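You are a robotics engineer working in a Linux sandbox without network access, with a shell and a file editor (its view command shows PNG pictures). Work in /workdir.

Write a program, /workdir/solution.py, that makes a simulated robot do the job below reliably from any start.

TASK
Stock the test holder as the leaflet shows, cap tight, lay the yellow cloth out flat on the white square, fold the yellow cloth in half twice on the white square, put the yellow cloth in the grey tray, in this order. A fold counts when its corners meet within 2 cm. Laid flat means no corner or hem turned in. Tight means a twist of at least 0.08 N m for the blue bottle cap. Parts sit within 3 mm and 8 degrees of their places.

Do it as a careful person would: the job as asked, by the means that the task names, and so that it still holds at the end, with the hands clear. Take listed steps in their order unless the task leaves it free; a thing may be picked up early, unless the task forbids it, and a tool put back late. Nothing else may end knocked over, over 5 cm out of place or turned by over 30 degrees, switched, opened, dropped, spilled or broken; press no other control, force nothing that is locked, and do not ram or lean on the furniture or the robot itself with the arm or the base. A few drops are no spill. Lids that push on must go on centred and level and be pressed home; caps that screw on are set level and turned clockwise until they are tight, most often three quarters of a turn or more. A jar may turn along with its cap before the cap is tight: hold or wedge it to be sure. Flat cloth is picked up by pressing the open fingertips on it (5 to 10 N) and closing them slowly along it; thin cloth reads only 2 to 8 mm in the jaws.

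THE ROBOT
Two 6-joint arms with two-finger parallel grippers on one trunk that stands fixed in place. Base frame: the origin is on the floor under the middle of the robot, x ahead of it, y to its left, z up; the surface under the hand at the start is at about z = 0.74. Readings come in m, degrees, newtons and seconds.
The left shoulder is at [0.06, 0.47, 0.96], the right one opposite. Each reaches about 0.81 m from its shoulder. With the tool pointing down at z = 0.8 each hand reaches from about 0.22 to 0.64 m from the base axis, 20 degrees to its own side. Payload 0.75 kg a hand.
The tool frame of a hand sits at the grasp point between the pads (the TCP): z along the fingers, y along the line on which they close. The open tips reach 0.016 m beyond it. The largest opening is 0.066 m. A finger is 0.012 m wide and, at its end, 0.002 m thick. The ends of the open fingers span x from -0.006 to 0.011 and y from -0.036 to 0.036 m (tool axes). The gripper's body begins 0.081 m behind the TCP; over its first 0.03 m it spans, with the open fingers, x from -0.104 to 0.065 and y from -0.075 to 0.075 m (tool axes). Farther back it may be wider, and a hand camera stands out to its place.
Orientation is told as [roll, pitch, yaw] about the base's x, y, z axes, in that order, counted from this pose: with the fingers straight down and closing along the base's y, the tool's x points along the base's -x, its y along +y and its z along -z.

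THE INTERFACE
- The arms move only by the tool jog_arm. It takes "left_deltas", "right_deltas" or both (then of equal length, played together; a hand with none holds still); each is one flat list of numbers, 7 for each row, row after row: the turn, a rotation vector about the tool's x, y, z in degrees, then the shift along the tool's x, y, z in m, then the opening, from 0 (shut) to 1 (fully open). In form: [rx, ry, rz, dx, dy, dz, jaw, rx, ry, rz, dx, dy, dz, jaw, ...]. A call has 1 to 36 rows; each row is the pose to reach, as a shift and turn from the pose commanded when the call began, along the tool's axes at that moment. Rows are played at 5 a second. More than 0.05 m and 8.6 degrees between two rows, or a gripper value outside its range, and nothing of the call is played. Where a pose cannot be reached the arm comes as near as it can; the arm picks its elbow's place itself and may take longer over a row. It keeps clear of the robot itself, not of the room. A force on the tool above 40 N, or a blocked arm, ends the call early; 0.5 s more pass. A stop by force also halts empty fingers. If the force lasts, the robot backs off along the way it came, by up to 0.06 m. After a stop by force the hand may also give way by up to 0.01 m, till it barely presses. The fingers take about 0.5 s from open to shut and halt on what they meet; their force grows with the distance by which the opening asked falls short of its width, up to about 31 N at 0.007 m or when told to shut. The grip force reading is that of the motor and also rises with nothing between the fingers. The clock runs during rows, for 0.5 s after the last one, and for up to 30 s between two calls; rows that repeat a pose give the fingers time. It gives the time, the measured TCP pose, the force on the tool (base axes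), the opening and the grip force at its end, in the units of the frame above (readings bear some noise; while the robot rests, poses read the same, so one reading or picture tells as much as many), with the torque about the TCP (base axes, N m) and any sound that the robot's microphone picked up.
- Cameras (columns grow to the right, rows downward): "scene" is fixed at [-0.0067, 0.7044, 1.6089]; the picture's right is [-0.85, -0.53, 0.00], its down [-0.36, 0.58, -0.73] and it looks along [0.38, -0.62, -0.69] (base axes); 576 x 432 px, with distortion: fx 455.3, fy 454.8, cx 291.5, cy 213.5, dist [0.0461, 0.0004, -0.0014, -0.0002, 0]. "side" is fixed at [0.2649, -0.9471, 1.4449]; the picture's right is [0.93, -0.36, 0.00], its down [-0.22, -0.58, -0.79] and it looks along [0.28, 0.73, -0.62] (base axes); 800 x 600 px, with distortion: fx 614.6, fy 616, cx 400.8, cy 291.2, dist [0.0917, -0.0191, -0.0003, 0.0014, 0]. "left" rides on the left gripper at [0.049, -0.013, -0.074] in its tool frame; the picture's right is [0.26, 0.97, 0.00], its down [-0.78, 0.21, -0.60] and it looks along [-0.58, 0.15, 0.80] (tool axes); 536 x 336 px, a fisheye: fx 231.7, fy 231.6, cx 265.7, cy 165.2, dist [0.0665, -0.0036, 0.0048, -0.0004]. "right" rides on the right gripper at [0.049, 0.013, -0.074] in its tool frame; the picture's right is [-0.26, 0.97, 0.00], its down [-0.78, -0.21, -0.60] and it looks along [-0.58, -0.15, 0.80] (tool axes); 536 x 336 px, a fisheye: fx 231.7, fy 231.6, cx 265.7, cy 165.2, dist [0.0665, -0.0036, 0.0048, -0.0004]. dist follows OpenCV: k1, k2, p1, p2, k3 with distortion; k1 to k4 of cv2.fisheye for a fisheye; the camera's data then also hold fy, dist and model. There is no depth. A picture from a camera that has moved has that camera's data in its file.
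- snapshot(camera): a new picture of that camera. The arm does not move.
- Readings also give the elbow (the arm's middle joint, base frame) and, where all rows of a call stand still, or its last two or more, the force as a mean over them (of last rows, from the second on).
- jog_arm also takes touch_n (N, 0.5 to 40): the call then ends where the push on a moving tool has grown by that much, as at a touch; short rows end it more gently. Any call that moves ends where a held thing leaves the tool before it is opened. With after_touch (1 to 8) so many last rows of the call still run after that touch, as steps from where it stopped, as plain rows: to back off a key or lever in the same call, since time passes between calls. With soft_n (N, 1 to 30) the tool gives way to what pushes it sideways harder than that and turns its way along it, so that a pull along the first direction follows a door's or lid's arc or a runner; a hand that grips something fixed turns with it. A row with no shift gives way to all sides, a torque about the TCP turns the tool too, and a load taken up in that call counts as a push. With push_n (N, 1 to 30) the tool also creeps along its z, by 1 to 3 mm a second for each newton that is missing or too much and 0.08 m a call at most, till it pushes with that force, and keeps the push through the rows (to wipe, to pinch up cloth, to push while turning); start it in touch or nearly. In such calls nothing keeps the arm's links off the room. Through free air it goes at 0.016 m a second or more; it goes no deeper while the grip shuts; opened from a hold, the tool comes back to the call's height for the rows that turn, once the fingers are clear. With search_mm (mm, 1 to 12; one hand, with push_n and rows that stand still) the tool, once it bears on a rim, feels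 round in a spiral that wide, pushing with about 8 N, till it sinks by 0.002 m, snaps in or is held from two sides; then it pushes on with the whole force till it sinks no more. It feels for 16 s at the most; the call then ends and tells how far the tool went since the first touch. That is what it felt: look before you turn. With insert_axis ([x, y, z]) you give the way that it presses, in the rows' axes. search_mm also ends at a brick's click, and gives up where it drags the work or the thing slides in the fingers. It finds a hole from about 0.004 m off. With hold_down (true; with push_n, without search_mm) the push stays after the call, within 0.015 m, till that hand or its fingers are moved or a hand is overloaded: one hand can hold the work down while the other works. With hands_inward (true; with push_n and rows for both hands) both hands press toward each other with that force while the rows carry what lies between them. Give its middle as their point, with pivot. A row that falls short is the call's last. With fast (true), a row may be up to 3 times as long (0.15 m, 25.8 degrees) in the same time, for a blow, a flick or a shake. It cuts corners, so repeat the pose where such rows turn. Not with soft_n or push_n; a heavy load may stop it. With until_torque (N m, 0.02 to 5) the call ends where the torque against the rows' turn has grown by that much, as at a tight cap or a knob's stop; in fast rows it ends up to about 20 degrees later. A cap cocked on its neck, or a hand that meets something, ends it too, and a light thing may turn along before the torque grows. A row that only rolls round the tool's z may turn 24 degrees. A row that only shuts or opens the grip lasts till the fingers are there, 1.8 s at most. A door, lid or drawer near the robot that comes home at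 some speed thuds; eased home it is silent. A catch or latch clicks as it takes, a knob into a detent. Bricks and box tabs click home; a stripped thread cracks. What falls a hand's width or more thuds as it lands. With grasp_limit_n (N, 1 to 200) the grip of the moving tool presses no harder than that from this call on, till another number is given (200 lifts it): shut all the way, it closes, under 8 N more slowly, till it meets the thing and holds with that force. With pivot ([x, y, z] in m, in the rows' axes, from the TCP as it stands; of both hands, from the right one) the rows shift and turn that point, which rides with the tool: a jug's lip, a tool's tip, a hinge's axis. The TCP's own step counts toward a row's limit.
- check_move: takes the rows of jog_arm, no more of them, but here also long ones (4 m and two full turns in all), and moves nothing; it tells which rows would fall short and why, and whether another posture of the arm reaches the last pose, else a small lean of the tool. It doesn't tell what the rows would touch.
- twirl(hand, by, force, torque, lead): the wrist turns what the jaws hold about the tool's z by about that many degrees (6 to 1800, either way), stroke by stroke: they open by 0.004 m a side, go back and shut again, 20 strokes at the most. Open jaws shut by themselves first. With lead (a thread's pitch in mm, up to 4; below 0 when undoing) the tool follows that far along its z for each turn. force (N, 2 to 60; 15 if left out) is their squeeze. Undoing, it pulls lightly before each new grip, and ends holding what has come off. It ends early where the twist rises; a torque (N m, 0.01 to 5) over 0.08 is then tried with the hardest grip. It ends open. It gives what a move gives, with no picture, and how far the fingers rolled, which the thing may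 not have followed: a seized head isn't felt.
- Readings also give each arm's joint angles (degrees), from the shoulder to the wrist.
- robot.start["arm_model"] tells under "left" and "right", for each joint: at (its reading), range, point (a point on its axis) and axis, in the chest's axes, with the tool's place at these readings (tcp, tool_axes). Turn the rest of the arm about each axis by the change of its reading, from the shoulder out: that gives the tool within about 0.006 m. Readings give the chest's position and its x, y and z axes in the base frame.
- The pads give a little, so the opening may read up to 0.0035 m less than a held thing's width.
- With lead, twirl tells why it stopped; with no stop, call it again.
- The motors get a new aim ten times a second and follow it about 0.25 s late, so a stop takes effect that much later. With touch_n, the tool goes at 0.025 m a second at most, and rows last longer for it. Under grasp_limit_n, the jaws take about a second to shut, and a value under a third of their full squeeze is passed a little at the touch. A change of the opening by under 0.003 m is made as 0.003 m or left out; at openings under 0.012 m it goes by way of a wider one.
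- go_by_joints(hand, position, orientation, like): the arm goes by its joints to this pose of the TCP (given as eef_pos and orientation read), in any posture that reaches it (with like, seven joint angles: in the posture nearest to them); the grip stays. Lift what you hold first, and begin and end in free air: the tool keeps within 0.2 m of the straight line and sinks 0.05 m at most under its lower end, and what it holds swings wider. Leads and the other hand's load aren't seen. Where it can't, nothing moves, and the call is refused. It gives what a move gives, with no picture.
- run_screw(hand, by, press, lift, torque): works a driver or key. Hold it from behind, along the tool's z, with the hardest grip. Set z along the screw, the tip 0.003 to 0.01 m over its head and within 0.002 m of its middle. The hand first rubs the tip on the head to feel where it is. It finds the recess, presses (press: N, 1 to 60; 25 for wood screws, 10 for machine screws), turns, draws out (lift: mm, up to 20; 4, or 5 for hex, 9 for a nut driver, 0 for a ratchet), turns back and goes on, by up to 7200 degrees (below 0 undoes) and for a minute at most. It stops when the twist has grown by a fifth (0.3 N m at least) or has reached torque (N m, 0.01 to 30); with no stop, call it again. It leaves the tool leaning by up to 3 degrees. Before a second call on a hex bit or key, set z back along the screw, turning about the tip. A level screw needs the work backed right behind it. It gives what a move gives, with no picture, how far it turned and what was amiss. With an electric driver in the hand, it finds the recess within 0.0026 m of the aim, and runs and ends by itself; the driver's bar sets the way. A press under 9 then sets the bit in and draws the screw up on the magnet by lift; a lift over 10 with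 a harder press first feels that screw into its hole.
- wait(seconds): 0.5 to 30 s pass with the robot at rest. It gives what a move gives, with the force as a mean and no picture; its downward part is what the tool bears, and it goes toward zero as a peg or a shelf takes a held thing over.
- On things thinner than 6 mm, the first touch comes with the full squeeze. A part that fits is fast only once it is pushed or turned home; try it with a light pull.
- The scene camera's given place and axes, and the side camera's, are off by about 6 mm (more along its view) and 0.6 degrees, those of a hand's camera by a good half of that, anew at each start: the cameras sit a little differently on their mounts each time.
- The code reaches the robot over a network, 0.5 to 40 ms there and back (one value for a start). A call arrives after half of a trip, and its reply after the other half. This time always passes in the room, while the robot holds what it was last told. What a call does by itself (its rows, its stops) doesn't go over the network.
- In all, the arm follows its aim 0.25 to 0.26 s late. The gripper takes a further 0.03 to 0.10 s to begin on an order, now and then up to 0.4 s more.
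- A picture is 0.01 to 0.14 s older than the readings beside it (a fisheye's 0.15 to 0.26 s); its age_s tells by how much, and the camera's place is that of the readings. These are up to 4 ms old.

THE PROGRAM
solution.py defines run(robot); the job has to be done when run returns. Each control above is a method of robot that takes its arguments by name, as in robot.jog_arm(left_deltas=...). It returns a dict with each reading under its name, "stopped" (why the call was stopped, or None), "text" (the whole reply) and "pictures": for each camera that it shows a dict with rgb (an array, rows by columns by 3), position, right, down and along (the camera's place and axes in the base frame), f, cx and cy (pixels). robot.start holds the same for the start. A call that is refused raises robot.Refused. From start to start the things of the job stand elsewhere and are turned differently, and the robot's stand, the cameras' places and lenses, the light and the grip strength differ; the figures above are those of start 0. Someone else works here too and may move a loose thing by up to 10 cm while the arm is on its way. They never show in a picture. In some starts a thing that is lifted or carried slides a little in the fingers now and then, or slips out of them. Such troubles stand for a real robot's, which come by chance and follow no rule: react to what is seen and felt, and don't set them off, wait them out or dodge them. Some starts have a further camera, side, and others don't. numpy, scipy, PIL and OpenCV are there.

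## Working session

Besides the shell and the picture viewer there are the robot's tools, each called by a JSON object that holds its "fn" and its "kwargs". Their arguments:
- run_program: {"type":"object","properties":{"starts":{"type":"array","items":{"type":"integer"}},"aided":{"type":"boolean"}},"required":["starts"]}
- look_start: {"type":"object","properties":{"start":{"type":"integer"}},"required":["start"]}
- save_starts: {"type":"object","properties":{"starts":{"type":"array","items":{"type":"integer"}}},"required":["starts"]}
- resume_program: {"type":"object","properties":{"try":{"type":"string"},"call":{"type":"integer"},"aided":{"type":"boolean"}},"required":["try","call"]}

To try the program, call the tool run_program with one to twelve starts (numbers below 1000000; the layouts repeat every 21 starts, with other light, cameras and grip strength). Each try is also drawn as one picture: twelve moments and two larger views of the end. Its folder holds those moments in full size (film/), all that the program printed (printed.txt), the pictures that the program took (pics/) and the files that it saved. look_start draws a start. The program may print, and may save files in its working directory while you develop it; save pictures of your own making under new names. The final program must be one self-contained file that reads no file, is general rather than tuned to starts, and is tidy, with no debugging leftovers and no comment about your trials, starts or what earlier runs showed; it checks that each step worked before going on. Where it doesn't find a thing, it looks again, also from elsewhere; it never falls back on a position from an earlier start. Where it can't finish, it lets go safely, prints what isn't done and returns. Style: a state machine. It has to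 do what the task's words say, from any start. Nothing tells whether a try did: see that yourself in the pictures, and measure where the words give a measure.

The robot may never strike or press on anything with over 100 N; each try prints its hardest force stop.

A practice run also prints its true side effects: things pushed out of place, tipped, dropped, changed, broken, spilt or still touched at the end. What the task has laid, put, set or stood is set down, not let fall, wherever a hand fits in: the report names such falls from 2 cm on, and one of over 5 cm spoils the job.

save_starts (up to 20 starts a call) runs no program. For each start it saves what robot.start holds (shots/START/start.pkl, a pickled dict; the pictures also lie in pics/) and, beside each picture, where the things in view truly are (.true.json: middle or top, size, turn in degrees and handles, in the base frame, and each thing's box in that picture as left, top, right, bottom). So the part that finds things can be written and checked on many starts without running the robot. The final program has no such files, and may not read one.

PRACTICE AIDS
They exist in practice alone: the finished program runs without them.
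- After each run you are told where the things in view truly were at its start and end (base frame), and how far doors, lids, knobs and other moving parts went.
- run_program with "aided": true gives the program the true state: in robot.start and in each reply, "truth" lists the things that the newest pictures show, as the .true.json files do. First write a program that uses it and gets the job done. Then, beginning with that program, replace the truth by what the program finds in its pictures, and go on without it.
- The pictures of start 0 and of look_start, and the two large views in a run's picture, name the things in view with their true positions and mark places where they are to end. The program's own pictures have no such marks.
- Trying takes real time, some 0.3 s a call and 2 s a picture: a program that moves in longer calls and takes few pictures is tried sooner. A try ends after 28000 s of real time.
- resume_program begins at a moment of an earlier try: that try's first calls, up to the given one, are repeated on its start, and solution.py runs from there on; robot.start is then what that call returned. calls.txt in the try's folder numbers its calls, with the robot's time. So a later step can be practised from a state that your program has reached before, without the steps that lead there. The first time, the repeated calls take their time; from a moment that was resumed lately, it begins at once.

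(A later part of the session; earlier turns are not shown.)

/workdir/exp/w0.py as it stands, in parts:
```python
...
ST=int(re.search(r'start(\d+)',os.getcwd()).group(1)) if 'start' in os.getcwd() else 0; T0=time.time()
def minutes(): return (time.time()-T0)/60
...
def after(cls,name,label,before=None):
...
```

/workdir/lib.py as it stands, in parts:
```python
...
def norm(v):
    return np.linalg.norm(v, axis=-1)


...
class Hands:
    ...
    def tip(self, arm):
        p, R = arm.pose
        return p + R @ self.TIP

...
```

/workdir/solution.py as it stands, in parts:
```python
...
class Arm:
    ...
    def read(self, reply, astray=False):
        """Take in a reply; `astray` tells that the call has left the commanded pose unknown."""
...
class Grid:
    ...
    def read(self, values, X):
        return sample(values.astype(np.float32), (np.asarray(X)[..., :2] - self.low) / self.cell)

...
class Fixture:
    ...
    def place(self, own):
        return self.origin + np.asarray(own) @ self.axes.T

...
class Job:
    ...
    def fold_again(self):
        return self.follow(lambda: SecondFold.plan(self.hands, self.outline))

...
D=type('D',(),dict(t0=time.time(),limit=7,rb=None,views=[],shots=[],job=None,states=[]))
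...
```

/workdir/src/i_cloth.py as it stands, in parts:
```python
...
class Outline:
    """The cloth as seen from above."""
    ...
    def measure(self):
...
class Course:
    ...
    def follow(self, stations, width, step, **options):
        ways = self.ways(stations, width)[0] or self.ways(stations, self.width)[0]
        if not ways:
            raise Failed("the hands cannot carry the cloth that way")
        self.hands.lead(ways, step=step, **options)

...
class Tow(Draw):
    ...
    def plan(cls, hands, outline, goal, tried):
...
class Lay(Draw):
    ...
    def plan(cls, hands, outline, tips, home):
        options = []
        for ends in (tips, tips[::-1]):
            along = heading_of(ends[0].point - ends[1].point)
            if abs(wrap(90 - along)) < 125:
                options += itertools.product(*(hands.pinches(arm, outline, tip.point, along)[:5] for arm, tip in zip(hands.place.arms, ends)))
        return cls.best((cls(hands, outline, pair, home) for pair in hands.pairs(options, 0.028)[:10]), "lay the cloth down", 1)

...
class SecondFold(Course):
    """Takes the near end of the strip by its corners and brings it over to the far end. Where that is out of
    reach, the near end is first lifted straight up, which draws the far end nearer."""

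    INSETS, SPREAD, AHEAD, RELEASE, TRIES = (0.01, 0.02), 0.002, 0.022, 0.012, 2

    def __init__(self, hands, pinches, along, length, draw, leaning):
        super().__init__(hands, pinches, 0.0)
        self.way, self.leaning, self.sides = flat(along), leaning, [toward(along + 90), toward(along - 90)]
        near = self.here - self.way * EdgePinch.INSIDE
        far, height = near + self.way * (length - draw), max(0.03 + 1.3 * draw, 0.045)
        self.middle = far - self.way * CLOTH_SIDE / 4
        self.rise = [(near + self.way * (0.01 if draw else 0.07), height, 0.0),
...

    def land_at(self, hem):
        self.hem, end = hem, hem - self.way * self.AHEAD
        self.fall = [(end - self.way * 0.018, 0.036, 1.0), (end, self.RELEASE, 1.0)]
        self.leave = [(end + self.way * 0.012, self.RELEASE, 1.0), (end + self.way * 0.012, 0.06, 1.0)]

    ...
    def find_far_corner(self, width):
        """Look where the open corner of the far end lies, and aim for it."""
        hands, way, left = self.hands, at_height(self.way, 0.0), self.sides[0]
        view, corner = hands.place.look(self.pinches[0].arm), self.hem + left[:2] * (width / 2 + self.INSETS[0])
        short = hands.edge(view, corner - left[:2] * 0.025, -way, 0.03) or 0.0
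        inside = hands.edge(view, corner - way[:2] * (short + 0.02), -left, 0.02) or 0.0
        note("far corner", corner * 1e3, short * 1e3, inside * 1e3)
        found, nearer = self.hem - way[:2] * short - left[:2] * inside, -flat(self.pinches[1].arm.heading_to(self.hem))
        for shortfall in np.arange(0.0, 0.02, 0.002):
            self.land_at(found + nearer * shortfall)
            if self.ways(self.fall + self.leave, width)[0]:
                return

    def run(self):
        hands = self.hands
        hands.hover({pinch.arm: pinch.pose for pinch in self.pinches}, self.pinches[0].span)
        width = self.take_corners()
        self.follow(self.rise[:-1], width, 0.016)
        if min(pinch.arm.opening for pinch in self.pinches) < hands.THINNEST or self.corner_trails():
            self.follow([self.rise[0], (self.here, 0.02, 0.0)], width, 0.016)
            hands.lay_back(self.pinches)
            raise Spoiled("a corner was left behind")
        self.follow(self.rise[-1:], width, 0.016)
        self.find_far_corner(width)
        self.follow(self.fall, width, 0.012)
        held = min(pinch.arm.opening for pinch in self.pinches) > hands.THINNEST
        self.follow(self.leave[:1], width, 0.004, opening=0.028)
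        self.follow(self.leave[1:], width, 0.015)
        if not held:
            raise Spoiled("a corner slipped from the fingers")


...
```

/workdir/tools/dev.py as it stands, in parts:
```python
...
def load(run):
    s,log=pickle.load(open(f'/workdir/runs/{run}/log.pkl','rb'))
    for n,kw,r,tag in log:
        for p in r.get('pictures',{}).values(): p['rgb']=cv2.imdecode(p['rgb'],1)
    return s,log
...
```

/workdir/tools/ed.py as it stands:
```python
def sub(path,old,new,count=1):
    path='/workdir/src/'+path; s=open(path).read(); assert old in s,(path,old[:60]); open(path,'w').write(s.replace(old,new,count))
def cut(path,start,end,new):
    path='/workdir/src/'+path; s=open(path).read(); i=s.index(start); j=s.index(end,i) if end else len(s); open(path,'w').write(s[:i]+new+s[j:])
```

```bash
cd /workdir; sed -n 916,975p src/i_cloth.py; cat src/j_job.py; cat exp/w0.py exp/x3.py
```

```text
class Stow(Course):
    """Draws the folded cloth into the tray by the corner where its layers are joined. It follows as a trailer
    does, and swings in from the robot's side, away from the holder, till it lies along the tray's diagonal."""

    INSET, TRAIL, LEAD, OPENING = 0.015, 0.11, 0.065, 0.02

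    def __init__(self, hands, pinch, outward, heading):
        super().__init__(hands, [pinch], wrap(heading - outward))
        self.middle = hands.place.tray.origin[:2]
        end, facing = self.middle + flat(heading - 10) * self.LEAD, outward
        run = norm(end - self.here)
        guides = [self.here, self.here + flat(outward + 15) * 0.28 * run, end - flat(heading + 20) * min(0.23, 0.6 * run), end]
        path = [sum(w * guide for w, guide in zip(((1 - t) ** 3, 3 * t * (1 - t) ** 2, 3 * t * t * (1 - t), t ** 3), guides))
                for t in np.linspace(0, 1, 15)]
        self.carry, self.trail = [(self.here, 0.02, 0.0)], [(self.here - flat(outward) * self.LEAD, outward)]
        for before, xy in zip(path, path[1:]):
            facing += wrap(heading_of(xy - before) - facing) * (1 - np.exp(-norm(xy - before) / self.TRAIL))
            height = 0.036 + 0.018 * ramp(norm(xy - end), 0.3, 0.22) * ramp(norm(xy - end), 0.03, 0.1)
            self.carry.append((xy, height, (facing - outward) / self.turn))
            self.trail.append((xy - flat(facing) * self.LEAD, facing))
        share = self.carry.pop()[2]
        self.carry.append((end, 0.02, share))
        self.leave = [(end, 0.02, share), (end, 0.07, share)]
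        self.rate(self.carry + self.leave)

    def is_level(self, pinch, height, share):
        return height < 0.01

    def facing_at(self, centre):
        """Which way the joined corner points if the cloth has been left behind with its middle at some place."""
        return min(self.trail, key=lambda stage: norm(stage[0] - centre))[1]

    @classmethod
    def plan(cls, hands, outline, earlier):
        arm, along = hands.place.arms[1], outline.axis_near(135 + (earlier.facing_at(outline.centre) if earlier else -120))
        heading = wrap(4 * heading_of(hands.place.tray.axes[:, 0])) / 4 - 45
        spot = outline.centre + flat(along + 180) * (outline.reach(outline.centre, along + 180) - FoldPinch.INSIDE)
        spot = spot + flat(along - 90) * (outline.reach(spot, along - 90) - cls.INSET)
        spot = spot + flat(along + 180) * (outline.reach(spot, along + 180) - FoldPinch.INSIDE)
        pinches = [FoldPinch(hands, arm, spot - flat(inward) * FoldPinch.INSIDE, inward, side)
                   for inward in along + np.array([0, -15, -30]) for side in (90, -90)]
        return cls.best((cls(hands, pinch, along - 135, heading) for pinch in pinches if pinch.pose), "reach the tray", 1)

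    def run(self):
        hands, pinch = self.hands, self.pinches[0]
        hands.hover({pinch.arm: pinch.pose}, pinch.span)
        hands.scrape(self.pinches)
        if pinch.arm.opening < hands.THINNEST:
            hands.lay_back(self.pinches)
            raise Moved("the fingers did not get hold of the cloth's edge")
        self.follow(self.carry, 0.0, 0.016)
        self.follow(self.leave[:1], 0.0, Arm.STEP, opening=self.OPENING, rest=3)
        self.follow(self.leave[1:], 0.0, 0.015)


# ---------------------------------------------------------------- the job

class Job:
    """The state machine. Each state does one step, checks it, and gives the state that follows.

    survey -> choose_part -> pick_up -> (drag | set_down | seat | put_cap_on -> tighten_cap) -> check_part -> choose_part ...
    -> inspect_cloth -> (spread | fold | fold_again | stow) -> inspect_cloth ... -> check_holder -> finish

    A fault in any state leads to recover, and from there to a new look at the bench or at the cloth.
    """

    MOST_SURVEYS, MOST_CLOTH_LOOKS, MOST_FUMBLES = 12, 40, 4
    SURVEY_SHIFTS = np.array([[0.0, 0.0, 0.0], [-0.02, 0.04, 0.01], [0.01, -0.04, 0.02]])

    def __init__(self, robot):
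        self.place = Workplace(robot)
        self.hands = Hands(self.place)
        self.goal = self.carry = self.spreading = self.outline = self.cloth_at = self.course = None
        self.cap_tight = self.stowed = False
        self.folds = -1
        self.surveys = self.misses = self.cloth_looks = self.fumbles = 0

    def run(self):
        state = self.survey
        while state:
            note(state=state)
            try:
                state = state()
            except Exception as fault:
                print(f"{state.__name__.replace('_', ' ')}: {fault}")
                note(fault=fault)
                state = self.recover

    def open_goals(self):
        return [goal for goal in self.place.goals if goal not in self.place.seated or goal.shape is CAP and not self.cap_tight]

    @property
    def stocked(self):
        return bool(self.place.goals) and not self.open_goals()

    # ---- the holder

    def survey(self):
        place = self.place
        if self.surveys == self.MOST_SURVEYS:
            return self.finish
        self.surveys += 1
        views = place.look_round(self.SURVEY_SHIFTS[(self.surveys - 1) % len(self.SURVEY_SHIFTS)])
        if not place.calibrated:
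            place.calibrate(views)
        place.find_fixtures(views)
        place.take_stock(views)
        self.cap_tight &= place.goals[1] in place.seated
        self.spreading = self.spreading or Spreading(self.hands)
        if place.heap.any():
            self.cloth_at = np.median(BENCH_GRID.xy[place.heap > 0], axis=0)
        note(survey=self)
        return self.choose_part

    def choose_part(self):
        """Plan the next carry for the first part of the leaflet that is not yet in its place."""
        place = self.place
        if self.stocked:
            return self.inspect_cloth
        self.goal = goal = self.open_goals()[0]
        if goal in place.seated:
            place.seated.remove(goal)
            place.loose.append(Body(CAP, goal.at(0.002)))
        parts = sorted((part for part in place.loose if part.shape is goal.shape), key=lambda part: norm(part.middle - goal.foot))
        for roomy, part in itertools.product((True, False), parts):
            with contextlib.suppress(Failed):
                self.carry = Carry(place, Planner(place, part, goal, roomy).next_transfer())
                note(carry=self.carry)
                return self.pick_up
        self.misses += 1
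        print(f"the {goal.shape.name} is " + ("out of reach" if parts else "not to be seen"))
        return self.survey if self.misses % 2 else self.uncover

    def uncover(self):
        """Lift the cloth aside, for a part may lie under it or too near it."""
        place, outline = self.place, self.hands.find(self.cloth_spots(), 0.003)
        spots = [self.spreading.home + [x, y] for x in (-0.07, 0.0) for y in (-0.1, -0.05, 0.0, 0.05, 0.1)]
        things = [outline.centre, place.tray.origin[:2]] + [part.middle[:2] for part in place.loose]
        self.cloth_at = max(spots, key=lambda spot: norm(np.array(things) - spot).min())
        Lift.plan(self.hands, outline, self.cloth_at).run()
        return self.survey

    def pick_up(self):
        transfer = self.carry.transfer
        self.carry.pick_up()
        self.misses = 0
        if self.carry.way_nearer() is not None:
            return self.drag
        if transfer.target is not self.goal:
            return self.set_down
        if self.goal.shape is not CAP:
            return self.seat
        return self.tighten_cap if norm(transfer.part.foot - self.goal.foot) < 0.003 else self.put_cap_on

    def drag(self):
        self.carry.drag(self.carry.way_nearer())
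        return self.survey

    def set_down(self):
        self.carry.set_down()
        return self.choose_part

    def seat(self):
        self.carry.seat()
        return self.check_part

    def put_cap_on(self):
        self.carry.set_on_bottle()
        return self.tighten_cap

    def tighten_cap(self):
        self.carry.held = None
        self.cap_tight = Capping(self.place, self.carry.arm).tighten()
        self.carry.let_go()
        return self.check_part

    def check_part(self):
        if not self.place.sits([self.place.look(self.carry.arm)], self.goal):
            raise Moved(f"the {self.goal.shape.name} is not seen in its place")
        self.place.seated.append(self.goal)
        if self.goal.shape is CAP and not self.cap_tight:
            raise Failed("the cap is not tight yet")
        return self.choose_part

    # ---- the cloth

    def cloth_spots(self):
        square, tray = self.place.square.origin[:2], self.place.tray.origin[:2]
        return [spot for spot in (self.cloth_at, (square + tray) / 2, square, tray) if spot is not None]

    def inspect_cloth(self):
        place = self.place
        if self.cloth_looks == self.MOST_CLOTH_LOOKS:
            return self.finish
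        self.cloth_looks += 1
        place.heap[:] = 0.0
        self.outline = outline = self.hands.find(self.cloth_spots(), 0.003 + 0.002 * max(self.folds, 0))
        self.cloth_at = outline.centre
        note(outline=outline, job=self)
        return self.judge_cloth

    def judge_cloth(self):
        """Each fold counts only if the stage before it was seen on the square."""
        place, folds, hems = self.place, self.outline.folds(self.spreading.leniency), self.hands.point(self.outline.border)
        on_square = np.abs(place.square.own(hems)[:, :2]).max() < Square.HALF + (0.012 if folds else 0.007)
        if self.fumbles == self.MOST_FUMBLES:
            return self.start_over
        if self.folds == 2 and self.outline.is_quarter():
            self.stowed = np.abs(place.tray.own(hems)[:, :2]).max() < Tray.HALF + 0.015
            return self.check_holder if self.stowed else self.stow
        self.stowed = False
        if folds is not None and folds <= self.folds + 1 and on_square:
            self.folds = folds
            return (self.fold, self.fold_again, self.stow)[folds]
        return self.start_over

    def start_over(self):
        """A cloth that has been folded is best opened by its free corners, which lie on the left."""
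        if isinstance(self.course, (FirstFold, SecondFold)):
            self.spreading.tried = list(self.outline.corners[2:])
        self.folds, self.fumbles, self.course = -1, 0, None
        return self.spread

    def spread(self):
        self.cloth_at = self.spreading.step(self.outline)
        return self.inspect_cloth

    def fold(self):
        return self.follow(lambda: FirstFold.plan(self.hands, self.outline))

    def fold_again(self):
        return self.follow(lambda: SecondFold.plan(self.hands, self.outline))

    def stow(self):
        if norm(self.outline.centre - self.place.tray.origin[:2]) > 0.25:
            self.place.find_tray()
        return self.follow(lambda: Stow.plan(self.hands, self.outline, self.course if isinstance(self.course, Stow) else None))

    def follow(self, plan):
        """Run a course with the cloth; where there is none from how it lies, it is laid out anew."""
        try:
            self.course = plan()
        except NoWay as fault:
            print(fault)
            return self.start_over
        note(course=self.course)
        self.fumbles += 1
        try:
            self.course.run()
        except Spoiled as fault:
            print(fault)
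            self.folds = -1
        self.fumbles, self.cloth_at = 0, self.course.middle
        return self.inspect_cloth

    # ---- the end

    def check_holder(self):
        place = self.place
        views = place.look_at(place.holder.origin)
        place.seated = [goal for goal in place.goals if place.sits(views, goal)]
        return self.finish if self.stocked else self.survey

    def put_down(self):
        if self.carry and self.carry.held:
                self.carry.put_back()
            self.carry.held = None
        for arm in self.place.arms:
                self.place.free(arm)

    def recover(self):
        self.put_down()
        return self.inspect_cloth if self.stocked else self.survey

    def finish(self):
        self.put_down()
            self.place.park_both()
        steps = {"stock the test holder": self.place.goals and len(self.place.seated) == len(self.place.goals),
                 "tighten the cap": self.cap_tight, "lay the cloth out flat": self.folds >= 0,
                 "fold the cloth twice": self.folds == 2, "put the cloth in the tray": self.stowed}
        left = [step for step, done in steps.items() if not done]
        print("Not done: " + ", ".join(left) if left else "The job is done.")


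def run(robot):
    Job(robot).run()

# ---- watching the cloth
ST=int(re.search(r'start(\d+)',os.getcwd()).group(1)) if 'start' in os.getcwd() else 0; T0=time.time()
def minutes(): return (time.time()-T0)/60
def rel(label,arms,origin):
    rb=D.rb; t=rb.tag; rb.tag='snap '+label
    for a in arms: rb.snapshot(camera=a.hand)
    rb.tag=t; c=thing('yellow cloth')
    if not c: print('    ',label,'no truth'); return
    C=np.array(c['own_corners']); f=lambda X:str(mm([*(X[:2]-origin),X[2]-.74])).replace(' ','')
    print('    @',label,len(rb.log)+D.base,*[f'{a.opening*1e3:.1f}' for a in arms],'top',mm(c['top_z']-.74),*[f(x) for x in C],'max',mm(max(norm(x-y) for x in C for y in C)))
def after(cls,name,label,before=None):
    old=getattr(cls,name)
    def new(self,*a,**k):
        if before: before(self,*a)
        r=old(self,*a,**k); l=label(self,*a)
        if l: rel(l,[p.arm for p in self.pinches],np.mean([D.job.hands.tip(p.arm)[:2] for p in self.pinches],0))
        return r
    setattr(cls,name,new)
def outline_of(job):
    f=f'/tmp/outline_{ST}_{D.base}.pkl'
    O=Outline.__new__(Outline); O.mask=pickle.load(open(f,'rb')); O.whole=True; O.measure(); return O
def EXP(job):
    job.outline=O=outline_of(job); job.place.heap[:]=0; job.folds=1
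    job.fold_again(); print('folds',job.folds,minutes()); rel('end',job.place.arms,np.zeros(2))
D.limit=9
```

```bash
cd /workdir; cat /tmp/sf.py; cat /tmp/v6.py; ls; ls tries 2>/dev/null | tail -50 | tr '\n' ' '
```

```text
import pickle,sys,numpy as np
np.set_printoptions(precision=1,suppress=True,linewidth=200)
for run in sys.argv[1:]:
    start,log=pickle.load(open(f'/workdir/runs/{run}/log.pkl','rb'))
    print('==',run); prev=None; last=None
    for k,(name,kw,q,tag) in enumerate(log):
        if tag=='fold_again' and q.get('truth') and q.get('pictures'):
            c=[t for t in q['truth'] if t['name']=='yellow cloth']
            if not c: continue
            C=(np.array(c[0]['own_corners'])-[0,0,.74])*1e3
            if prev!='fold_again':
                o=np.argsort(C[:,0]); near=o[:2]; base=C[near].mean(0)*[1,1,0]; print(' base',base[:2],'far',(C[o[2]]-base),(C[o[3]]-base))
            row=C[near]-base
            if last is None or np.abs(row-last).max()>1: print('  ',k,name[:4],row[0],row[1],'op',q.get('left_opening'))
            last=row; prev=tag
        elif tag!='fold_again': prev=tag
import pickle,sys,numpy as np,cv2
np.set_printoptions(precision=0,suppress=True,linewidth=200)
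run=sys.argv[1]; start,log=pickle.load(open(f'/workdir/runs/{run}/log.pkl','rb')); ims=[]; tip=None
for k,(name,kw,q,tag) in enumerate(log):
    if 'left_eef_pos' in q: tip=np.array(q['left_eef_pos'])*1e3-[0,0,756]
    if name=='snapshot':
        c=[t for t in q.get('truth') or [] if t['name']=='yellow cloth']
        if c: print(k,kw,tip,*((np.array(c[0]['own_corners'])-[0,0,.74])*1e3))
        ims.append(cv2.imdecode(list(q['pictures'].values())[0]['rgb'],1)[...,::-1])
ims=ims[2:]
while len(ims)%3: ims.append(ims[0]*0)
cv2.imwrite('/workdir/view/b.png',np.vstack([np.hstack(ims[k:k+3]) for k in range(0,len(ims),3)]))
__pycache__
cal
exp
lib.py
pics
runs
shots
solution.py
src
start0
tools
view
```

```bash
cd /workdir; python3 /tmp/v6.py 077 2>&1 | cut -c1-260; python3 /tmp/sf.py 076 2>&1 | cut -c1-220 | head -120
```

```text
Traceback (most recent call last):
  File "/tmp/v6.py", line 3, in <module>
    run=sys.argv[1]; start,log=pickle.load(open(f'/workdir/runs/{run}/log.pkl','rb')); ims=[]; tip=None
                                           ~~~~^^^^^^^^^^^^^^^^^^^^^^^^^^^^^^^^^^^^^
FileNotFoundError: [Errno 2] No such file or directory: '/workdir/runs/077/log.pkl'
Traceback (most recent call last):
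  File "/tmp/sf.py", line 4, in <module>
    start,log=pickle.load(open(f'/workdir/runs/{run}/log.pkl','rb'))
                          ~~~~^^^^^^^^^^^^^^^^^^^^^^^^^^^^^^^^^^^^^
FileNotFoundError: [Errno 2] No such file or directory: '/workdir/runs/076/log.pkl'
```

```bash
cd /workdir; ls runs | tail -70 | tr '\n' ' '; echo; python3 /tmp/v6.py $(ls runs | grep ^077) 2>&1 | cut -c1-260; python3 /tmp/sf.py $(ls runs | grep -E '^(05[6-9]|06[0-9]|07[0-6])') 2>&1 | cut -c1-200 | head -220
```

```text
048_start41 048_start47 048_start59 048_start62 048_start68 048_start80 048_start83 048_start89 049_start26 050_start59 051_start59 052_start59 053_start59 054_start38 055_start38 056_start38 057_start38 058_start38 059_start38 060_start38 061_start38 062_start38 063_start38 064_start38 065_start38 066_start105 066_start106 066_start107 066_start108 066_start109 066_start110 066_start111 066_start112 066_start113 066_start114 066_start115 066_start116 067_start117 067_start118 067_start119 067_start120 067_start121 067_start122 067_start123 067_start124 067_start125 067_start127 067_start133 067_start134 068_start38 069_start38 070_start38 071_start38 072_start38 073_start38 074_start38 075_start38 076_start200 076_start201 076_start202 076_start203 076_start204 076_start205 076_start206 076_start207 076_start208 076_start209 076_start210 076_start211 077_start38 
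7 {'camera': 'left'} [308. 168.  24.] [566. 177.   5.] [309. 182.   3.] [303. 180.   1.] [559. 175.   3.]
9 {'camera': 'right'} [309. 168.  24.] [566. 177.   5.] [309. 182.   3.] [303. 180.   1.] [559. 175.   3.]
18 {'camera': 'left'} [365. 170.  34.] [560. 177.   5.] [374. 173.  50.] [374. 172.  48.] [559. 175.   4.]
21 {'camera': 'right'} [386. 171.  91.] [557. 177.   5.] [384. 173.  99.] [384. 172.  97.] [556. 175.   3.]
24 {'camera': 'left'} [462. 172.  91.] [556. 177.   5.] [460. 172.  98.] [459. 171.  97.] [556. 175.   4.]
28 {'camera': 'left'} [552. 172.  67.] [558. 177.   2.] [533. 171.   8.] [516. 167.  10.] [556. 175.   1.]
29 {'camera': 'right'} [552. 172.  67.] [558. 177.   2.] [533. 171.   8.] [516. 167.  10.] [556. 175.   1.]
== 056_start38
 base [306. 181.] far [253.  -6.   3.] [260.  -4.   5.]
   19 snap [-3. -1.  1.] [3. 1. 3.] op None
== 057_start38
 base [306. 181.] far [253.  -6.   3.] [260.  -4.   5.]
   19 snap [-3. -1.  1.] [3. 1. 3.] op None
== 058_start38
== 059_start38
== 060_start38
== 061_start38
== 062_start38
 base [290.5 141. ] far [174.5  28.   81. ] [175.5  25.   92. ]
   35 snap [ -4.5 -11.    1. ] [ 4.5 11.   1. ] op None
== 063_start38
== 064_start38
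 base [461.5 174. ] far [95.5  0.   4. ] [96.5  2.   5. ]
   32 snap [-0.5 -1.  95. ] [ 0.5  1.  98. ] op None
== 065_start38
== 066_start105
 base [348.5 179.5] far [253.5  -2.5   1. ] [256.5  -4.5   3. ]
   557 snap [-2.5  1.5  4. ] [ 2.5 -1.5 12. ] op None
   565 snap [96.5 -0.5 97. ] [ 97.5  -6.5 101. ] op None
== 066_start106
== 066_start107
 base [332.5 169.5] far [255.5  -3.5   1. ] [258.5   0.5   2. ]
   455 snap [-2.5 -0.5  1. ] [2.5 0.5 2. ] op None
   463 snap [118.5  -6.5  86. ] [118.5  -2.5  87. ] op None
== 066_start108
 base [301.5 177. ] far [254.5   1.    1. ] [256.5   0.    1. ]
   692 snap [-2.5 -1.   1. ] [2.5 1.  7. ] op None
   700 snap [ 72.5 -70.    1. ] [156.5  -8.  100. ] op None
== 066_start109
== 066_start110
== 066_start111
== 066_start112
== 066_start113
== 066_start114
 base [309.5 160. ] far [254.5 -21.    1. ] [255.5 -13.    1. ]
   653 snap [-0.5 -1.   5. ] [0.5 1.  6. ] op None
   661 snap [154.5  -4.   99. ] [155.5  -3.   99. ] op None
== 066_start115
== 066_start116
 base [306.5 182. ] far [253.5  -7.    3. ] [257.5 -14.    1. ]
   605 snap [-2.5 -1.   3. ] [2.5 1.  3. ] op None
   613 snap [156.5 -14.   88. ] [156.5  -3.   91. ] op None
== 067_start117
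== 067_start118
== 067_start119
== 067_start120
== 067_start121
 base [305.  166.5] far [255.    0.5   5. ] [260.   -9.5   1. ]
   607 snap [-3.  -1.5  2. ] [3.  1.5 2. ] op None
   615 snap [154.   -3.5  85. ] [ 83.  -81.5   1. ] op None
== 067_start122
 base [307.5 167.5] far [249.5  -7.5  14. ] [259.5 -14.5   1. ]
   816 snap [-2.5 -2.5 10. ] [2.5 2.5 1. ] op None
== 067_start123
 base [310.5 161.5] far [254.5 -12.5   1. ] [257.5 -21.5   1. ]
   508 snap [-2.5 -0.5  9. ] [2.5 0.5 1. ] op None
   516 snap [155.5  -6.5  92. ] [105.5 -57.5  20. ] op None
== 067_start124
 base [304. 185.] far [257.  -9.   4.] [257.  -7.   1.]
   568 snap [0. 1. 1.] [ 0. -1.  1.] op None
== 067_start125
== 067_start127
== 067_start133
== 067_start134
 base [306.5 180. ] far [242.5 -21.    2. ] [256.5  -4.    1. ]
   610 snap [-0.5 -1.   2. ] [0.5 1.  3. ] op None
   618 snap [159.5  -5.   99. ] [160.5  -6.   98. ] op None
 base [305.5 177.5] far [253.5   2.5   7. ] [258.5  -4.5   1. ]
   955 snap [-1.5 -3.5  3. ] [1.5 3.5 4. ] op None
   963 snap [156.5   0.5  97. ] [ 83.5 -86.5   3. ] op None
== 068_start38
== 069_start38
== 070_start38
== 071_start38
== 072_start38
== 073_start38
== 074_start38
== 075_start38
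== 076_start200
 base [306.5 186. ] far [255.5 -10.    5. ] [258.5 -18.    1. ]
   502 snap [-1.5 -2.   2. ] [1.5 2.  2. ] op None
   516 snap [  0.5 -13.    4. ] [  4.5 -11.    3. ] op None
   528 snap [  1.5 -13.   15. ] [  8.5 -18.    8. ] op None
   540 snap [ -5.5 -13.   18. ] [  8.5 -18.    6. ] op None
== 076_start201
== 076_start202
 base [311.5 159. ] far [252.5  -7.    3. ] [258.5 -18.    1. ]
   382 snap [-4.5 -1.   4. ] [4.5 1.  3. ] op None
   393 snap [104.5  -5.   97. ] [ 79.5 -88.    4. ] op None
   396 snap [155.5  -5.   97. ] [100.5 -89.   14. ] op None
== 076_start203
 base [313.5 270. ] far [251.5 -28.    2. ] [257.5 -20.    4. ]
   639 snap [ -3.5 -15.    3. ] [ 3.5 15.   1. ] op None
   653 snap [ -7.5 -28.   16. ] [ 7.5 11.   8. ] op None
   665 snap [ -8.5 -30.   15. ] [ 3.5 15.  12. ] op None
 base [299.  241.5] far [255.   16.5   1. ] [261.    5.5   1. ]
   929 snap [-3.   2.5  1. ] [ 3.  -2.5  1. ] op None
   943 snap [17.  -2.5 27. ] [24.  -7.5  1. ] op None
   955 snap [ 2.  -4.5 19. ] [28.  -7.5  1. ] op None
== 076_start204
== 076_start205
 base [305. 165.] far [254.  -1.   3.] [259.  -9.   1.]
   551 snap [-4. -2.  1.] [4. 2. 1.] op None
   565 snap [-4. -3. 16.] [14. -3.  1.] op None
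   577 snap [-8. -8. 10.] [22. -4.  1.] op None
   589 snap [ -6. -10.   4.] [36. -6.  1.] op None
   598 snap [104. -11.  88.] [ 51. -56.  22.] op None
   601 snap [154. -13.  87.] [104. -81.   8.] op None
 base [306.  164.5] far [253.    2.5   1. ] [259.   -5.5   1. ]
   923 snap [-3.  -2.5  1. ] [3.  2.5 2. ] op None
   938 snap [ -4.  -24.5   2. ] [ 10.  -14.5   1. ] op None
   950 snap [  3.  -31.5  11. ] [  3.  -13.5   5. ] op None
   959 snap [116.  -16.5 108. ] [115.   -4.5  95. ] op None
   962 snap [165.  -16.5 108. ] [165.   -3.5  96. ] op None
== 076_start206
 base [304.  168.5] far [253.    2.5   2. ] [256.   -3.5   6. ]
   620 snap [-2.   0.5  1. ] [ 2.  -0.5 11. ] op None
   631 snap [110.   -5.5  96. ] [110.   -5.5  97. ] op None
   634 snap [160.   -4.5  96. ] [161.   -5.5  97. ] op None
== 076_start207
 base [303.5 163. ] far [249.5 -10.   11. ] [261.5 -21.    1. ]
   474 snap [-3.5 -2.   2. ] [3.5 2.  1. ] op None
   489 snap [ -5.5 -13.   17. ] [ 8.5 -4.   1. ] op None
   501 snap [-13.5 -14.   14. ] [ 8.5 -6.   1. ] op None
 base [304.  155.5] far [253.   -1.5   8. ] [260.  -16.5   2. ]
   739 snap [-4.  -1.5  1. ] [4.  1.5 1. ] op None
   750 snap [106.   -0.5  98. ] [ 78.  -64.5  11. ] op None
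   753 snap [157.    0.5  97. ] [112.  -76.5  12. ] op None
== 076_start208
 base [302.5 179.5] far [256.5  -0.5   3. ] [258.5  -9.5   1. ]
   565 snap [-1.5 -1.5  1. ] [1.5 1.5 1. ] op None
   579 snap [  4.5 -16.5  34. ] [18.5 -3.5  1. ] op None
   591 snap [ -3.5 -23.5  13. ] [26.5 -7.5  2. ] op None
   603 snap [ -5.5 -22.5  14. ] [26.5 -7.5  1. ] op None
   612 snap [102.5 -17.5 101. ] [ 34.5 -62.5   9. ] op None
   615 snap [153.5 -18.5 101. ] [ 70.5 -85.5   1. ] op None
== 076_start209
 base [307.5 156. ] far [251.5  -5.    3. ] [254.5 -16.    5. ]
   549 snap [-0.5  5.   1. ] [ 0.5 -5.   3. ] op None
   560 snap [110.5   1.   86. ] [109.5  -9.   87. ] op None
   563 snap [159.5   0.   84. ] [159.5 -11.   85. ] op None
== 076_start210
 base [343.5 169. ] far [254.5   7.    1. ] [255.5   5.    2. ]
   645 snap [-1.5  0.   1. ] [1.5 0.  5. ] op None
   656 snap [ 69.5 -17.   84. ] [69.5 -2.  94. ] op None
   659 snap [120.5 -16.   86. ] [120.5  -1.   96. ] op None
== 076_start211
 base [308. 255.] far [248. -23.   9.] [255. -11.   1.]
   761 snap [ -5. -10.   1.] [ 5. 10.  5.] op None
   775 snap [ -7. -34.   1.] [ 9.  6. 15.] op None
   784 snap [-16. -32. 170.] [  2.   9. 163.] op None
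   787 snap [ 50. -32. 109.] [ 52.   5. 100.] op None
```

```bash
cd /workdir; cat > /tmp/rel.py <<'E'
import pickle,sys,numpy as np,glob,os
np.set_printoptions(precision=0,suppress=True,linewidth=200)
for f in sorted(glob.glob('/workdir/runs/0[67]*/log.pkl')):
    run=f.split('/')[-2]
    try: start,log=pickle.load(open(f,'rb'))
    except Exception as e: continue
    state=None; tip=None; ops=[]
    for k,(name,kw,q,tag) in enumerate(log):
        if 'left_eef_pos' in q: tip=np.array(q['left_eef_pos'])*1e3-[0,0,756]; op=(q['left_opening']*1e3,q['right_opening']*1e3)
        c=[t for t in q.get('truth') or [] if t['name']=='yellow cloth']
        if not c or not q.get('pictures'): continue
        C=(np.array(c[0]['own_corners'])-[0,0,.74])*1e3
        hi=np.where(C[:,2]>60)[0]
        if len(hi)==2 and max(op)<10 and tag in('fold_again','EXP',None) or (len(hi)==2 and max(op)<10 and name=='snapshot' and np.ptp(C[:,1])<40):
            state=(hi,C.copy(),tip.copy(),op,k)
        elif state is not None and C[:,2].max()<45 and min(op)>10:
            hi,C0,tip0,op0,k0=state; lo=[i for i in range(4) if i not in hi]; base=C[lo].mean(0)*[1,1,0]
            print(run,k0,'op %.1f %.1f'%op0,'carried',*(C0[hi]-tip0),'| end',*(C[hi]-base),'far',*(C[lo]-base),'max',round(max(np.linalg.norm(a-b) for a in C for b in C)))
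            state=None
E
python3 /tmp/rel.py; ls runs/062_start38
```

```text
062_start38 37 op 2.5 1.7 carried [-2. -4. 13.] [-4. -1.  2.] | end [13.  2. 14.] [13. -2. 13.] far [ 5. 10.  1.] [ -5. -10.   1.] max 25
064_start38 32 op 2.1 1.7 carried [-2.  3.  7.] [-3.  1.  4.] | end [16. -3.  2.] [ 6. -6.  7.] far [1. 1. 4.] [-1. -1.  3.] max 17
066_start105 565 op 2.1 1.5 carried [-2.  2.  9.] [-1. -4. 13.] | end [-3. -8.  8.] [ 5. -7.  1.] far [1. 0. 1.] [-1.  0.  1.] max 11
066_start107 463 op 2.2 2.5 carried [1. 4. 5.] [ 1. -0.  4.] | end [-8.  2.  9.] [-4. -6. 10.] far [-0.  2.  2.] [ 0. -2.  2.] max 12
066_start116 613 op 1.9 1.9 carried [ 0. -9.  3.] [0. 2. 6.] | end [ 6. -2.  1.] [-4. -2.  4.] far [ 0. -2.  1.] [-0.  2.  1.] max 10
067_start134 618 op 1.8 1.8 carried [-1. -6. 14.] [-2. -5. 15.] | end [-20.  10.  12.] [  1. -10.  21.] far [6. 8. 1.] [-6. -8.  1.] max 30
073_start38 21 op 1.5 2.1 carried [-2. -0.  1.] [-22.  -7. -28.] | end [17. -8.  1.] [-29. -30.   3.] far [2. 0. 4.] [-2. -0.  2.] max 51
075_start38 38 op 2.1 1.7 carried [-2.  0.  5.] [-2.  7.  5.] | end [6. 0. 4.] [-6.  4.  9.] far [0. 2. 5.] [-0. -2.  3.] max 14
076_start205 962 op 1.9 1.6 carried [ -1. -16.  28.] [-1. -3. 16.] | end [22. -5.  1.] [2. 5. 1.] far [ 5. -6.  1.] [-5.  6.  1.] max 29
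076_start206 634 op 1.5 2.1 carried [-3.  1.  6.] [-2. -0.  7.] | end [ -2. -15.   4.] [ 38. -25.   1.] far [-2. -3.  2.] [2. 3. 1.] max 46
076_start209 563 op 2.0 1.7 carried [ 1. -8.  4.] [1. 3. 3.] | end [11. -4. 10.] [-2.  4. 19.] far [ 3. -6.  4.] [-3.  6.  3.] max 19
076_start210 659 op 2.2 1.9 carried [-1.  6.  8.] [-1. -9. -2.] | end [ 3. -4.  6.] [ -7. -10.   5.] far [-2. -0.  2.] [2. 0. 2.] max 15
076_start211 787 op 1.7 1.9 carried [ -3. -40.  23.] [-1. -4. 14.] | end [ 11. -38.  13.] [ 0. -2.  5.] far [5. 8. 1.] [-5. -8.  4.] max 47
077_start38 24 op 1.7 2.3 carried [-2. -0.  7.] [-3. -1.  6.] | end [-24.  -5.   8.] [-41.  -9.  10.] far [1. 1. 2.] [-1. -1.  1.] max 44
calls.txt
film
film.png
log.pkl
out.txt
pics
printed.txt
shots.pkl
solution.py
states.pkl
```

```bash
cd /workdir; for r in 060 061 062 063 064 065; do echo == $r; grep -E "@|scraped" runs/${r}_start38/printed.txt | cut -c1-220; done; ls exp
```

```text
== 060
== 061
== 062
== 063
== 064
== 065
b1.py
c1.py
c10.py
c2.py
c3.py
c4.py
c5.py
c6.py
c7.py
c8.py
c9.py
c9a.py
cl0.py
dbg.py
e1.py
e2.py
e3.py
e4.py
e5.py
e6.py
old_cloth.txt
p1.py
par.txt
rec.py
ses.py
stop.txt
w0.py
w1.py
w2.py
w3.py
w4.py
x1.py
x2.py
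x3.py
y0.py
y1.py
```

```bash
cd /workdir; for r in 062_start38 064_start38 066_start105 075_start38; do echo == $r; grep -nE "OUTSIDE, INSIDE|AHEAD|RELEASE|self.leave|self.fall" runs/$r/solution.py | sed -n '1,40p' | grep -vE "Lay|HANG|start," | cut -c1-200 | tail -16; done; cat runs/062_start38/out.txt | grep "@" | cut -c1-200
```

```text
== 062_start38
2629:        self.follow(self.fall, width, 0.018)
2630:        hands.lead(self.ways(self.leave[:1], width)[0], opening=0.02)
2631:        hands.lead(self.ways(self.leave[1:], width)[0], step=0.012)
2648:        self.rate(self.rise + self.fall + self.back + self.leave)
2657:        self.back = [(hem + self.way * 0.09, 0.068, share), (end + self.way * 0.014, 0.04, share), (end, self.RELEASE, share)]
2658:        self.leave = [(end - self.way * 0.022, self.RELEASE, share), (end - self.way * 0.022, 0.07, share)]
2694:        self.follow(self.fall, width, 0.018, rest=2)
2697:        hands.lead(self.ways(self.leave[:1], width)[0], step=0.005, opening=0.044)
2698:        hands.lead(self.ways(self.leave[1:], width)[0], step=0.015)
2719:        self.fall = [(end, 0.014, share)]
2720:        self.leave = [(end + way * 0.008, 0.01, share), (end + way * 0.008, 0.07, share)]
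2722:        self.rate(self.rise + self.carry + self.fall + self.leave)
2743:        self.follow(self.fall, 0.0, 0.012)
2744:        hands.lead(self.ways(self.leave[:1], 0.0)[0], opening=0.03, rest=3)
2745:        hands.lead(self.ways(self.leave[1:], 0.0)[0], step=0.015)
3094:    else: Course.follow(self,st,width,step,rest); rel('down' if st is self.fall else 'back',arms,st[-1][0])
== 064_start38
2638:    INSETS, SPREAD, AHEAD, RELEASE = (0.009, 0.02), 0.002, 0.015, 0.014
2649:        self.rate(self.rise + self.fall + self.leave)
2656:        self.hem, end = hem, hem - self.way * self.AHEAD
2657:        self.fall = [(end - self.way * 0.018, 0.036, 1.0), (end, self.RELEASE, 1.0)]
2658:        self.leave = [(end + self.way * 0.012, self.RELEASE, 1.0), (end + self.way * 0.012, 0.06, 1.0)]
2683:            if self.ways(self.fall + self.leave, width)[0]:
2696:        self.follow(self.fall, width, 0.012)
2697:        hands.lead(self.ways(self.leave[:1], width)[0], step=0.004, opening=0.028)
2698:        hands.lead(self.ways(self.leave[1:], width)[0], step=0.015)
2719:        self.fall = [(end, 0.014, share)]
2720:        self.leave = [(end + way * 0.008, 0.01, share), (end + way * 0.008, 0.07, share)]
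2722:        self.rate(self.rise + self.carry + self.fall + self.leave)
2743:        self.follow(self.fall, 0.0, 0.012)
2744:        hands.lead(self.ways(self.leave[:1], 0.0)[0], opening=0.03, rest=3)
2745:        hands.lead(self.ways(self.leave[1:], 0.0)[0], step=0.015)
3094:    else: Course.follow(self,st,width,step,rest); rel('down' if st is self.fall else 'back',arms,st[-1][0])
== 066_start105
2646:        self.follow(self.fall, width, 0.018)
2647:        hands.lead(self.ways(self.leave[:1], width)[0], opening=0.02)
2648:        hands.lead(self.ways(self.leave[1:], width)[0], step=0.012)
2655:    INSETS, SPREAD, AHEAD, RELEASE = (0.009, 0.02), 0.002, 0.022, 0.012
2666:        self.rate(self.rise + self.fall + self.leave)
2673:        self.hem, end = hem, hem - self.way * self.AHEAD
2674:        self.fall = [(end - self.way * 0.018, 0.036, 1.0), (end, self.RELEASE, 1.0)]
2675:        self.leave = [(end + self.way * 0.012, self.RELEASE, 1.0), (end + self.way * 0.012, 0.06, 1.0)]
2700:            if self.ways(self.fall + self.leave, width)[0]:
2713:        self.follow(self.fall, width, 0.012)
2714:        hands.lead(self.ways(self.leave[:1], width)[0], step=0.004, opening=0.028)
2715:        hands.lead(self.ways(self.leave[1:], width)[0], step=0.015)
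2740:        self.leave = [(end, 0.02, share), (end, 0.07, share)]
2741:        self.rate(self.carry + self.leave)
2766:        hands.lead(self.ways(self.leave[:1], 0.0)[0], opening=self.OPENING, rest=3)
2767:        hands.lead(self.ways(self.leave[1:], 0.0)[0], step=0.015)
== 075_start38
2715:        self.follow(self.fall, width, 0.018)
2716:        hands.lead(self.ways(self.leave[:1], width)[0], opening=0.02)
2717:        hands.lead(self.ways(self.leave[1:], width)[0], step=0.012)
2724:    INSETS, SPREAD, AHEAD, RELEASE = (0.01, 0.02), 0.002, 0.022, 0.012
2737:        self.rate(self.rise + self.fall + self.leave)
2744:        self.hem, end = hem, hem - self.way * self.AHEAD
2745:        self.fall = [(end - self.way * 0.018, 0.036, 1.0), (end, self.RELEASE, 1.0)]
2746:        self.leave = [(end + self.way * 0.012, self.RELEASE, 1.0), (end + self.way * 0.012, 0.06, 1.0)]
2802:            if self.ways(self.fall + self.leave, width)[0]:
2815:        self.follow(self.fall, width, 0.012)
2816:        hands.lead(self.ways(self.leave[:1], width)[0], step=0.004, opening=0.028)
2817:        hands.lead(self.ways(self.leave[1:], width)[0], step=0.015)
2844:        self.leave = [(end, 0.02, share), (end, 0.07, share)]
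2845:        self.rate(self.carry + self.leave)
2873:        hands.lead(self.ways(self.leave[:1], 0.0)[0], opening=self.OPENING, rest=3)
2874:        hands.lead(self.ways(self.leave[1:], 0.0)[0], step=0.015)
    @ low 263 2.5 1.9 top 48 [220,57,3] [9,43,48] [8,47,38] [226,46,5] max 221
    @ hang 266 2.5 1.9 top 264 [0,19,15] [7,46,262] [6,49,252] [7,6,11] max 254
    @ down 269 2.5 1.7 top 92 [-163,28,1] [8,42,92] [7,45,81] [-172,6,1] max 205
    @ back 276 2.5 1.7 top 33 [-21,51,1] [10,41,33] [9,46,23] [-30,29,1] max 53
```

View /workdir/view/b.png

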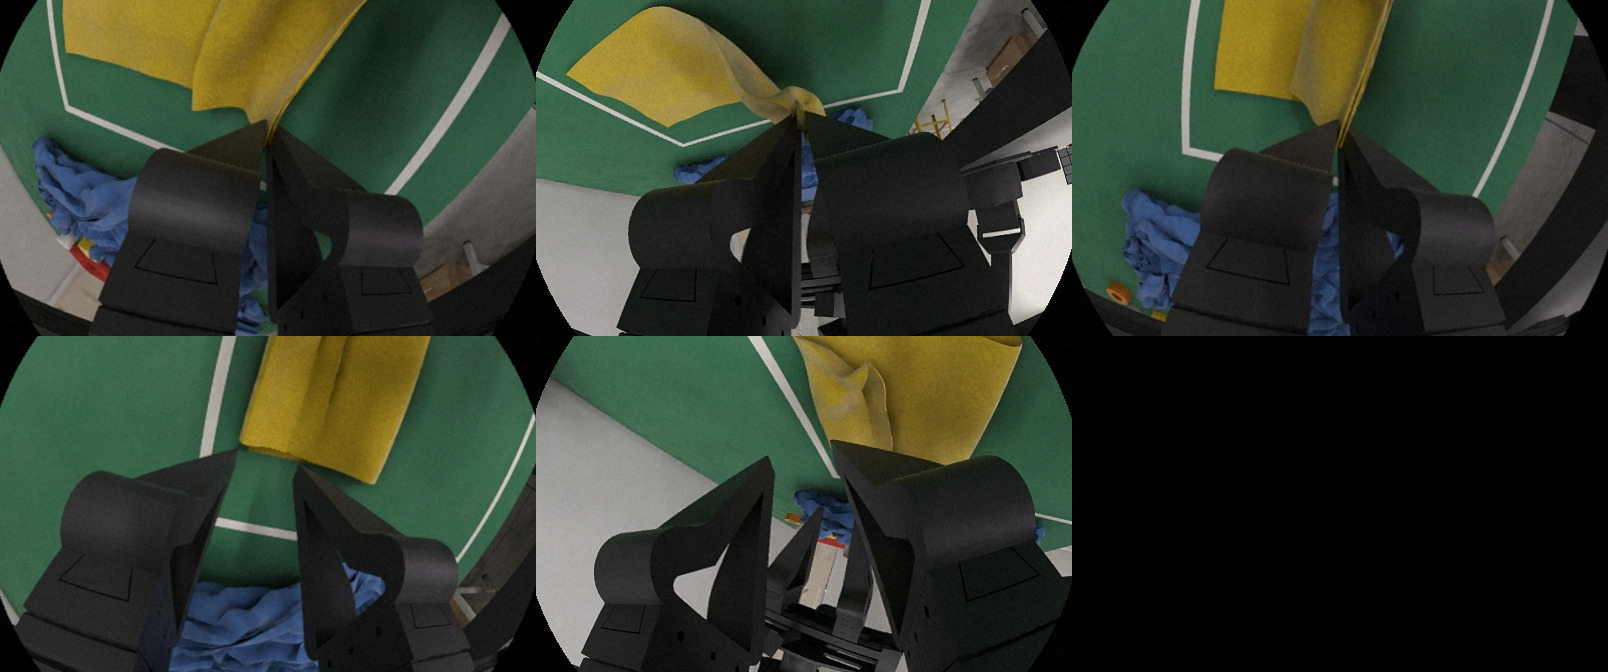

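```bash
cd /workdir; awk '/^def play/,0' src/b_arm.py | head -90; cat exp/x3.py; cat tools/ed.py
```

```text
def play(commands, opening=None, last_rows=None, **options):
    """Run joint commands of one arm, or of both side by side; tells whether nothing stopped them.
    The fingers go to an opening meanwhile, or only during some last rows."""
    arms = list(commands)
    given = np.array([[arm.command] + list(commands[arm]) for arm in arms]).swapaxes(0, 1)
    rows = []
    for before, after in zip(given, given[1:]):
        count = max(arm.rows_needed([arm.chain.pose(b)], 0.045, arm.chain.pose(a))[0] for arm, a, b in zip(arms, before, after))
        rows += [before + (after - before) * (k + 1) / count for k in range(count)]
    shares = np.clip(1 - np.arange(len(rows))[::-1] / (last_rows or len(rows)), 0, 1)
    jaws = [arm.jaw + shares * (0 if opening is None else min(opening / arm.MAX_OPENING, 1) - arm.jaw) for arm in arms]
    for k in range(0, len(rows), 36):
        part = np.array(rows[k:k + 36])
        reply = arms[0].robot.jog_arm(**{arm.hand + "_deltas": arm.rows_for(part[:, n], jaws[n][k:k + 36])
                                         for n, arm in enumerate(arms)}, **options)
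        for n, arm in enumerate(arms):
            arm.command, arm.jaw = part[-1, n], float(jaws[n][k:k + 36][-1])
            arm.read(reply, astray="push_n" in options)
        if any(arm.stopped for arm in arms):
            return False
    return True


def move(ways, step=Arm.STEP, rest=0, force=np.zeros(3), **options):
    """Lead one hand, or both side by side, along straight lines through true poses, maybe pushing with a force."""
    counts = np.max([arm.rows_needed(poses, step) for arm, poses in ways.items()], axis=0)
    commands = {}
    for arm, poses in ways.items():
        path = arm.path_through(poses, counts)
        if path is None:
            raise Failed(f"the {arm.hand} hand has no straight way to {np.round(poses[-1][0], 3)}")
        commands[arm] = [command + arm.GIVE * (force @ arm.chain.jacobian(command)[:3])
                         for command in arm.commands_for(path + path[-1:] * rest)]
    return play(commands, **options)

def outline_of(job):
    f=f'/tmp/outline_{ST}_{D.base}.pkl'
    O=Outline.__new__(Outline); O.mask=pickle.load(open(f,'rb')); O.whole=True; O.measure(); return O
def EXP(job):
    job.outline=O=outline_of(job); job.place.heap[:]=0; job.folds=1
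    job.fold_again(); print('folds',job.folds,minutes()); rel('end',job.place.arms,np.zeros(2))
D.limit=9
def sub(path,old,new,count=1):
    path='/workdir/src/'+path; s=open(path).read(); assert old in s,(path,old[:60]); open(path,'w').write(s.replace(old,new,count))
def cut(path,start,end,new):
    path='/workdir/src/'+path; s=open(path).read(); i=s.index(start); j=s.index(end,i) if end else len(s); open(path,'w').write(s[:i]+new+s[j:])
```

```bash
cd /workdir; python3 - <<'E'
import sys; sys.path.insert(0,'tools')
from ed import *
sub('i_cloth.py',"(0.01, 0.02), 0.002, 0.022, 0.012, 2","(0.01, 0.02), 0.002, 0.024, 0.012, 2")
cut('i_cloth.py',"    def land_at(self, hem):","    @classmethod\n    def plan(cls, hands, outline):\n        along, choices",'''    def land_at(self, hem, sweep=0.012):
        """The hem stands up between the fingers; they sweep on as they open, so that it falls forward."""
        self.hem, end = hem, hem - self.way * self.AHEAD
        self.fall = [(end - self.way * 0.018, 0.036, 1.0), (end, self.RELEASE, 1.0)]
        self.leave = [(end + self.way * sweep, self.RELEASE, 1.0), (end + self.way * sweep, 0.06, 1.0)]

''')
sub('i_cloth.py','''        for shortfall in np.arange(0.0, 0.02, 0.002):
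            self.land_at(found + nearer * shortfall)
''','''        for shortfall, sweep in itertools.product(np.arange(0.0, 0.02, 0.002), (0.022, 0.017, 0.012)):
            self.land_at(found + nearer * shortfall, sweep)
''')
sub('i_cloth.py',"self.follow(self.leave[:1], width, 0.004, opening=0.028)","self.follow(self.leave[:1], width, 0.004, opening=0.02)")
E
cat > exp/x4.py <<'E'
def outline_of(job):
    f=f'/tmp/outline_{ST}_{D.base}.pkl'
    O=Outline.__new__(Outline); O.mask=pickle.load(open(f,'rb')); O.whole=True; O.measure(); return O
def _lab(s,st,*a):
    if st[-1] is s.fall[-1]: print('stations',s.fall,s.leave); return 'landed'
    if st[-1] is s.leave[0]: return 'opened'
    if st[-1] is s.leave[1]: return 'left'
after(SecondFold,'follow',_lab)
def EXP(job):
    job.outline=O=outline_of(job); job.place.heap[:]=0; job.folds=1
    job.fold_again(); print('folds',job.folds,minutes())
D.limit=9
E
python3 tools/build.py dev exp/w0.py exp/x4.py && python3 -c "import ast;ast.parse(open('solution.py').read())" && grep -n "sweep" solution.py | head
```

```text
2747:    def land_at(self, hem, sweep=0.012):
2748:        """The hem stands up between the fingers; they sweep on as they open, so that it falls forward."""
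2751:        self.leave = [(end + self.way * sweep, self.RELEASE, 1.0), (end + self.way * sweep, 0.06, 1.0)]
2819:        for shortfall, sweep in itertools.product(np.arange(0.0, 0.02, 0.002), (0.022, 0.017, 0.012)):
2820:            self.land_at(found + nearer * shortfall, sweep)
```

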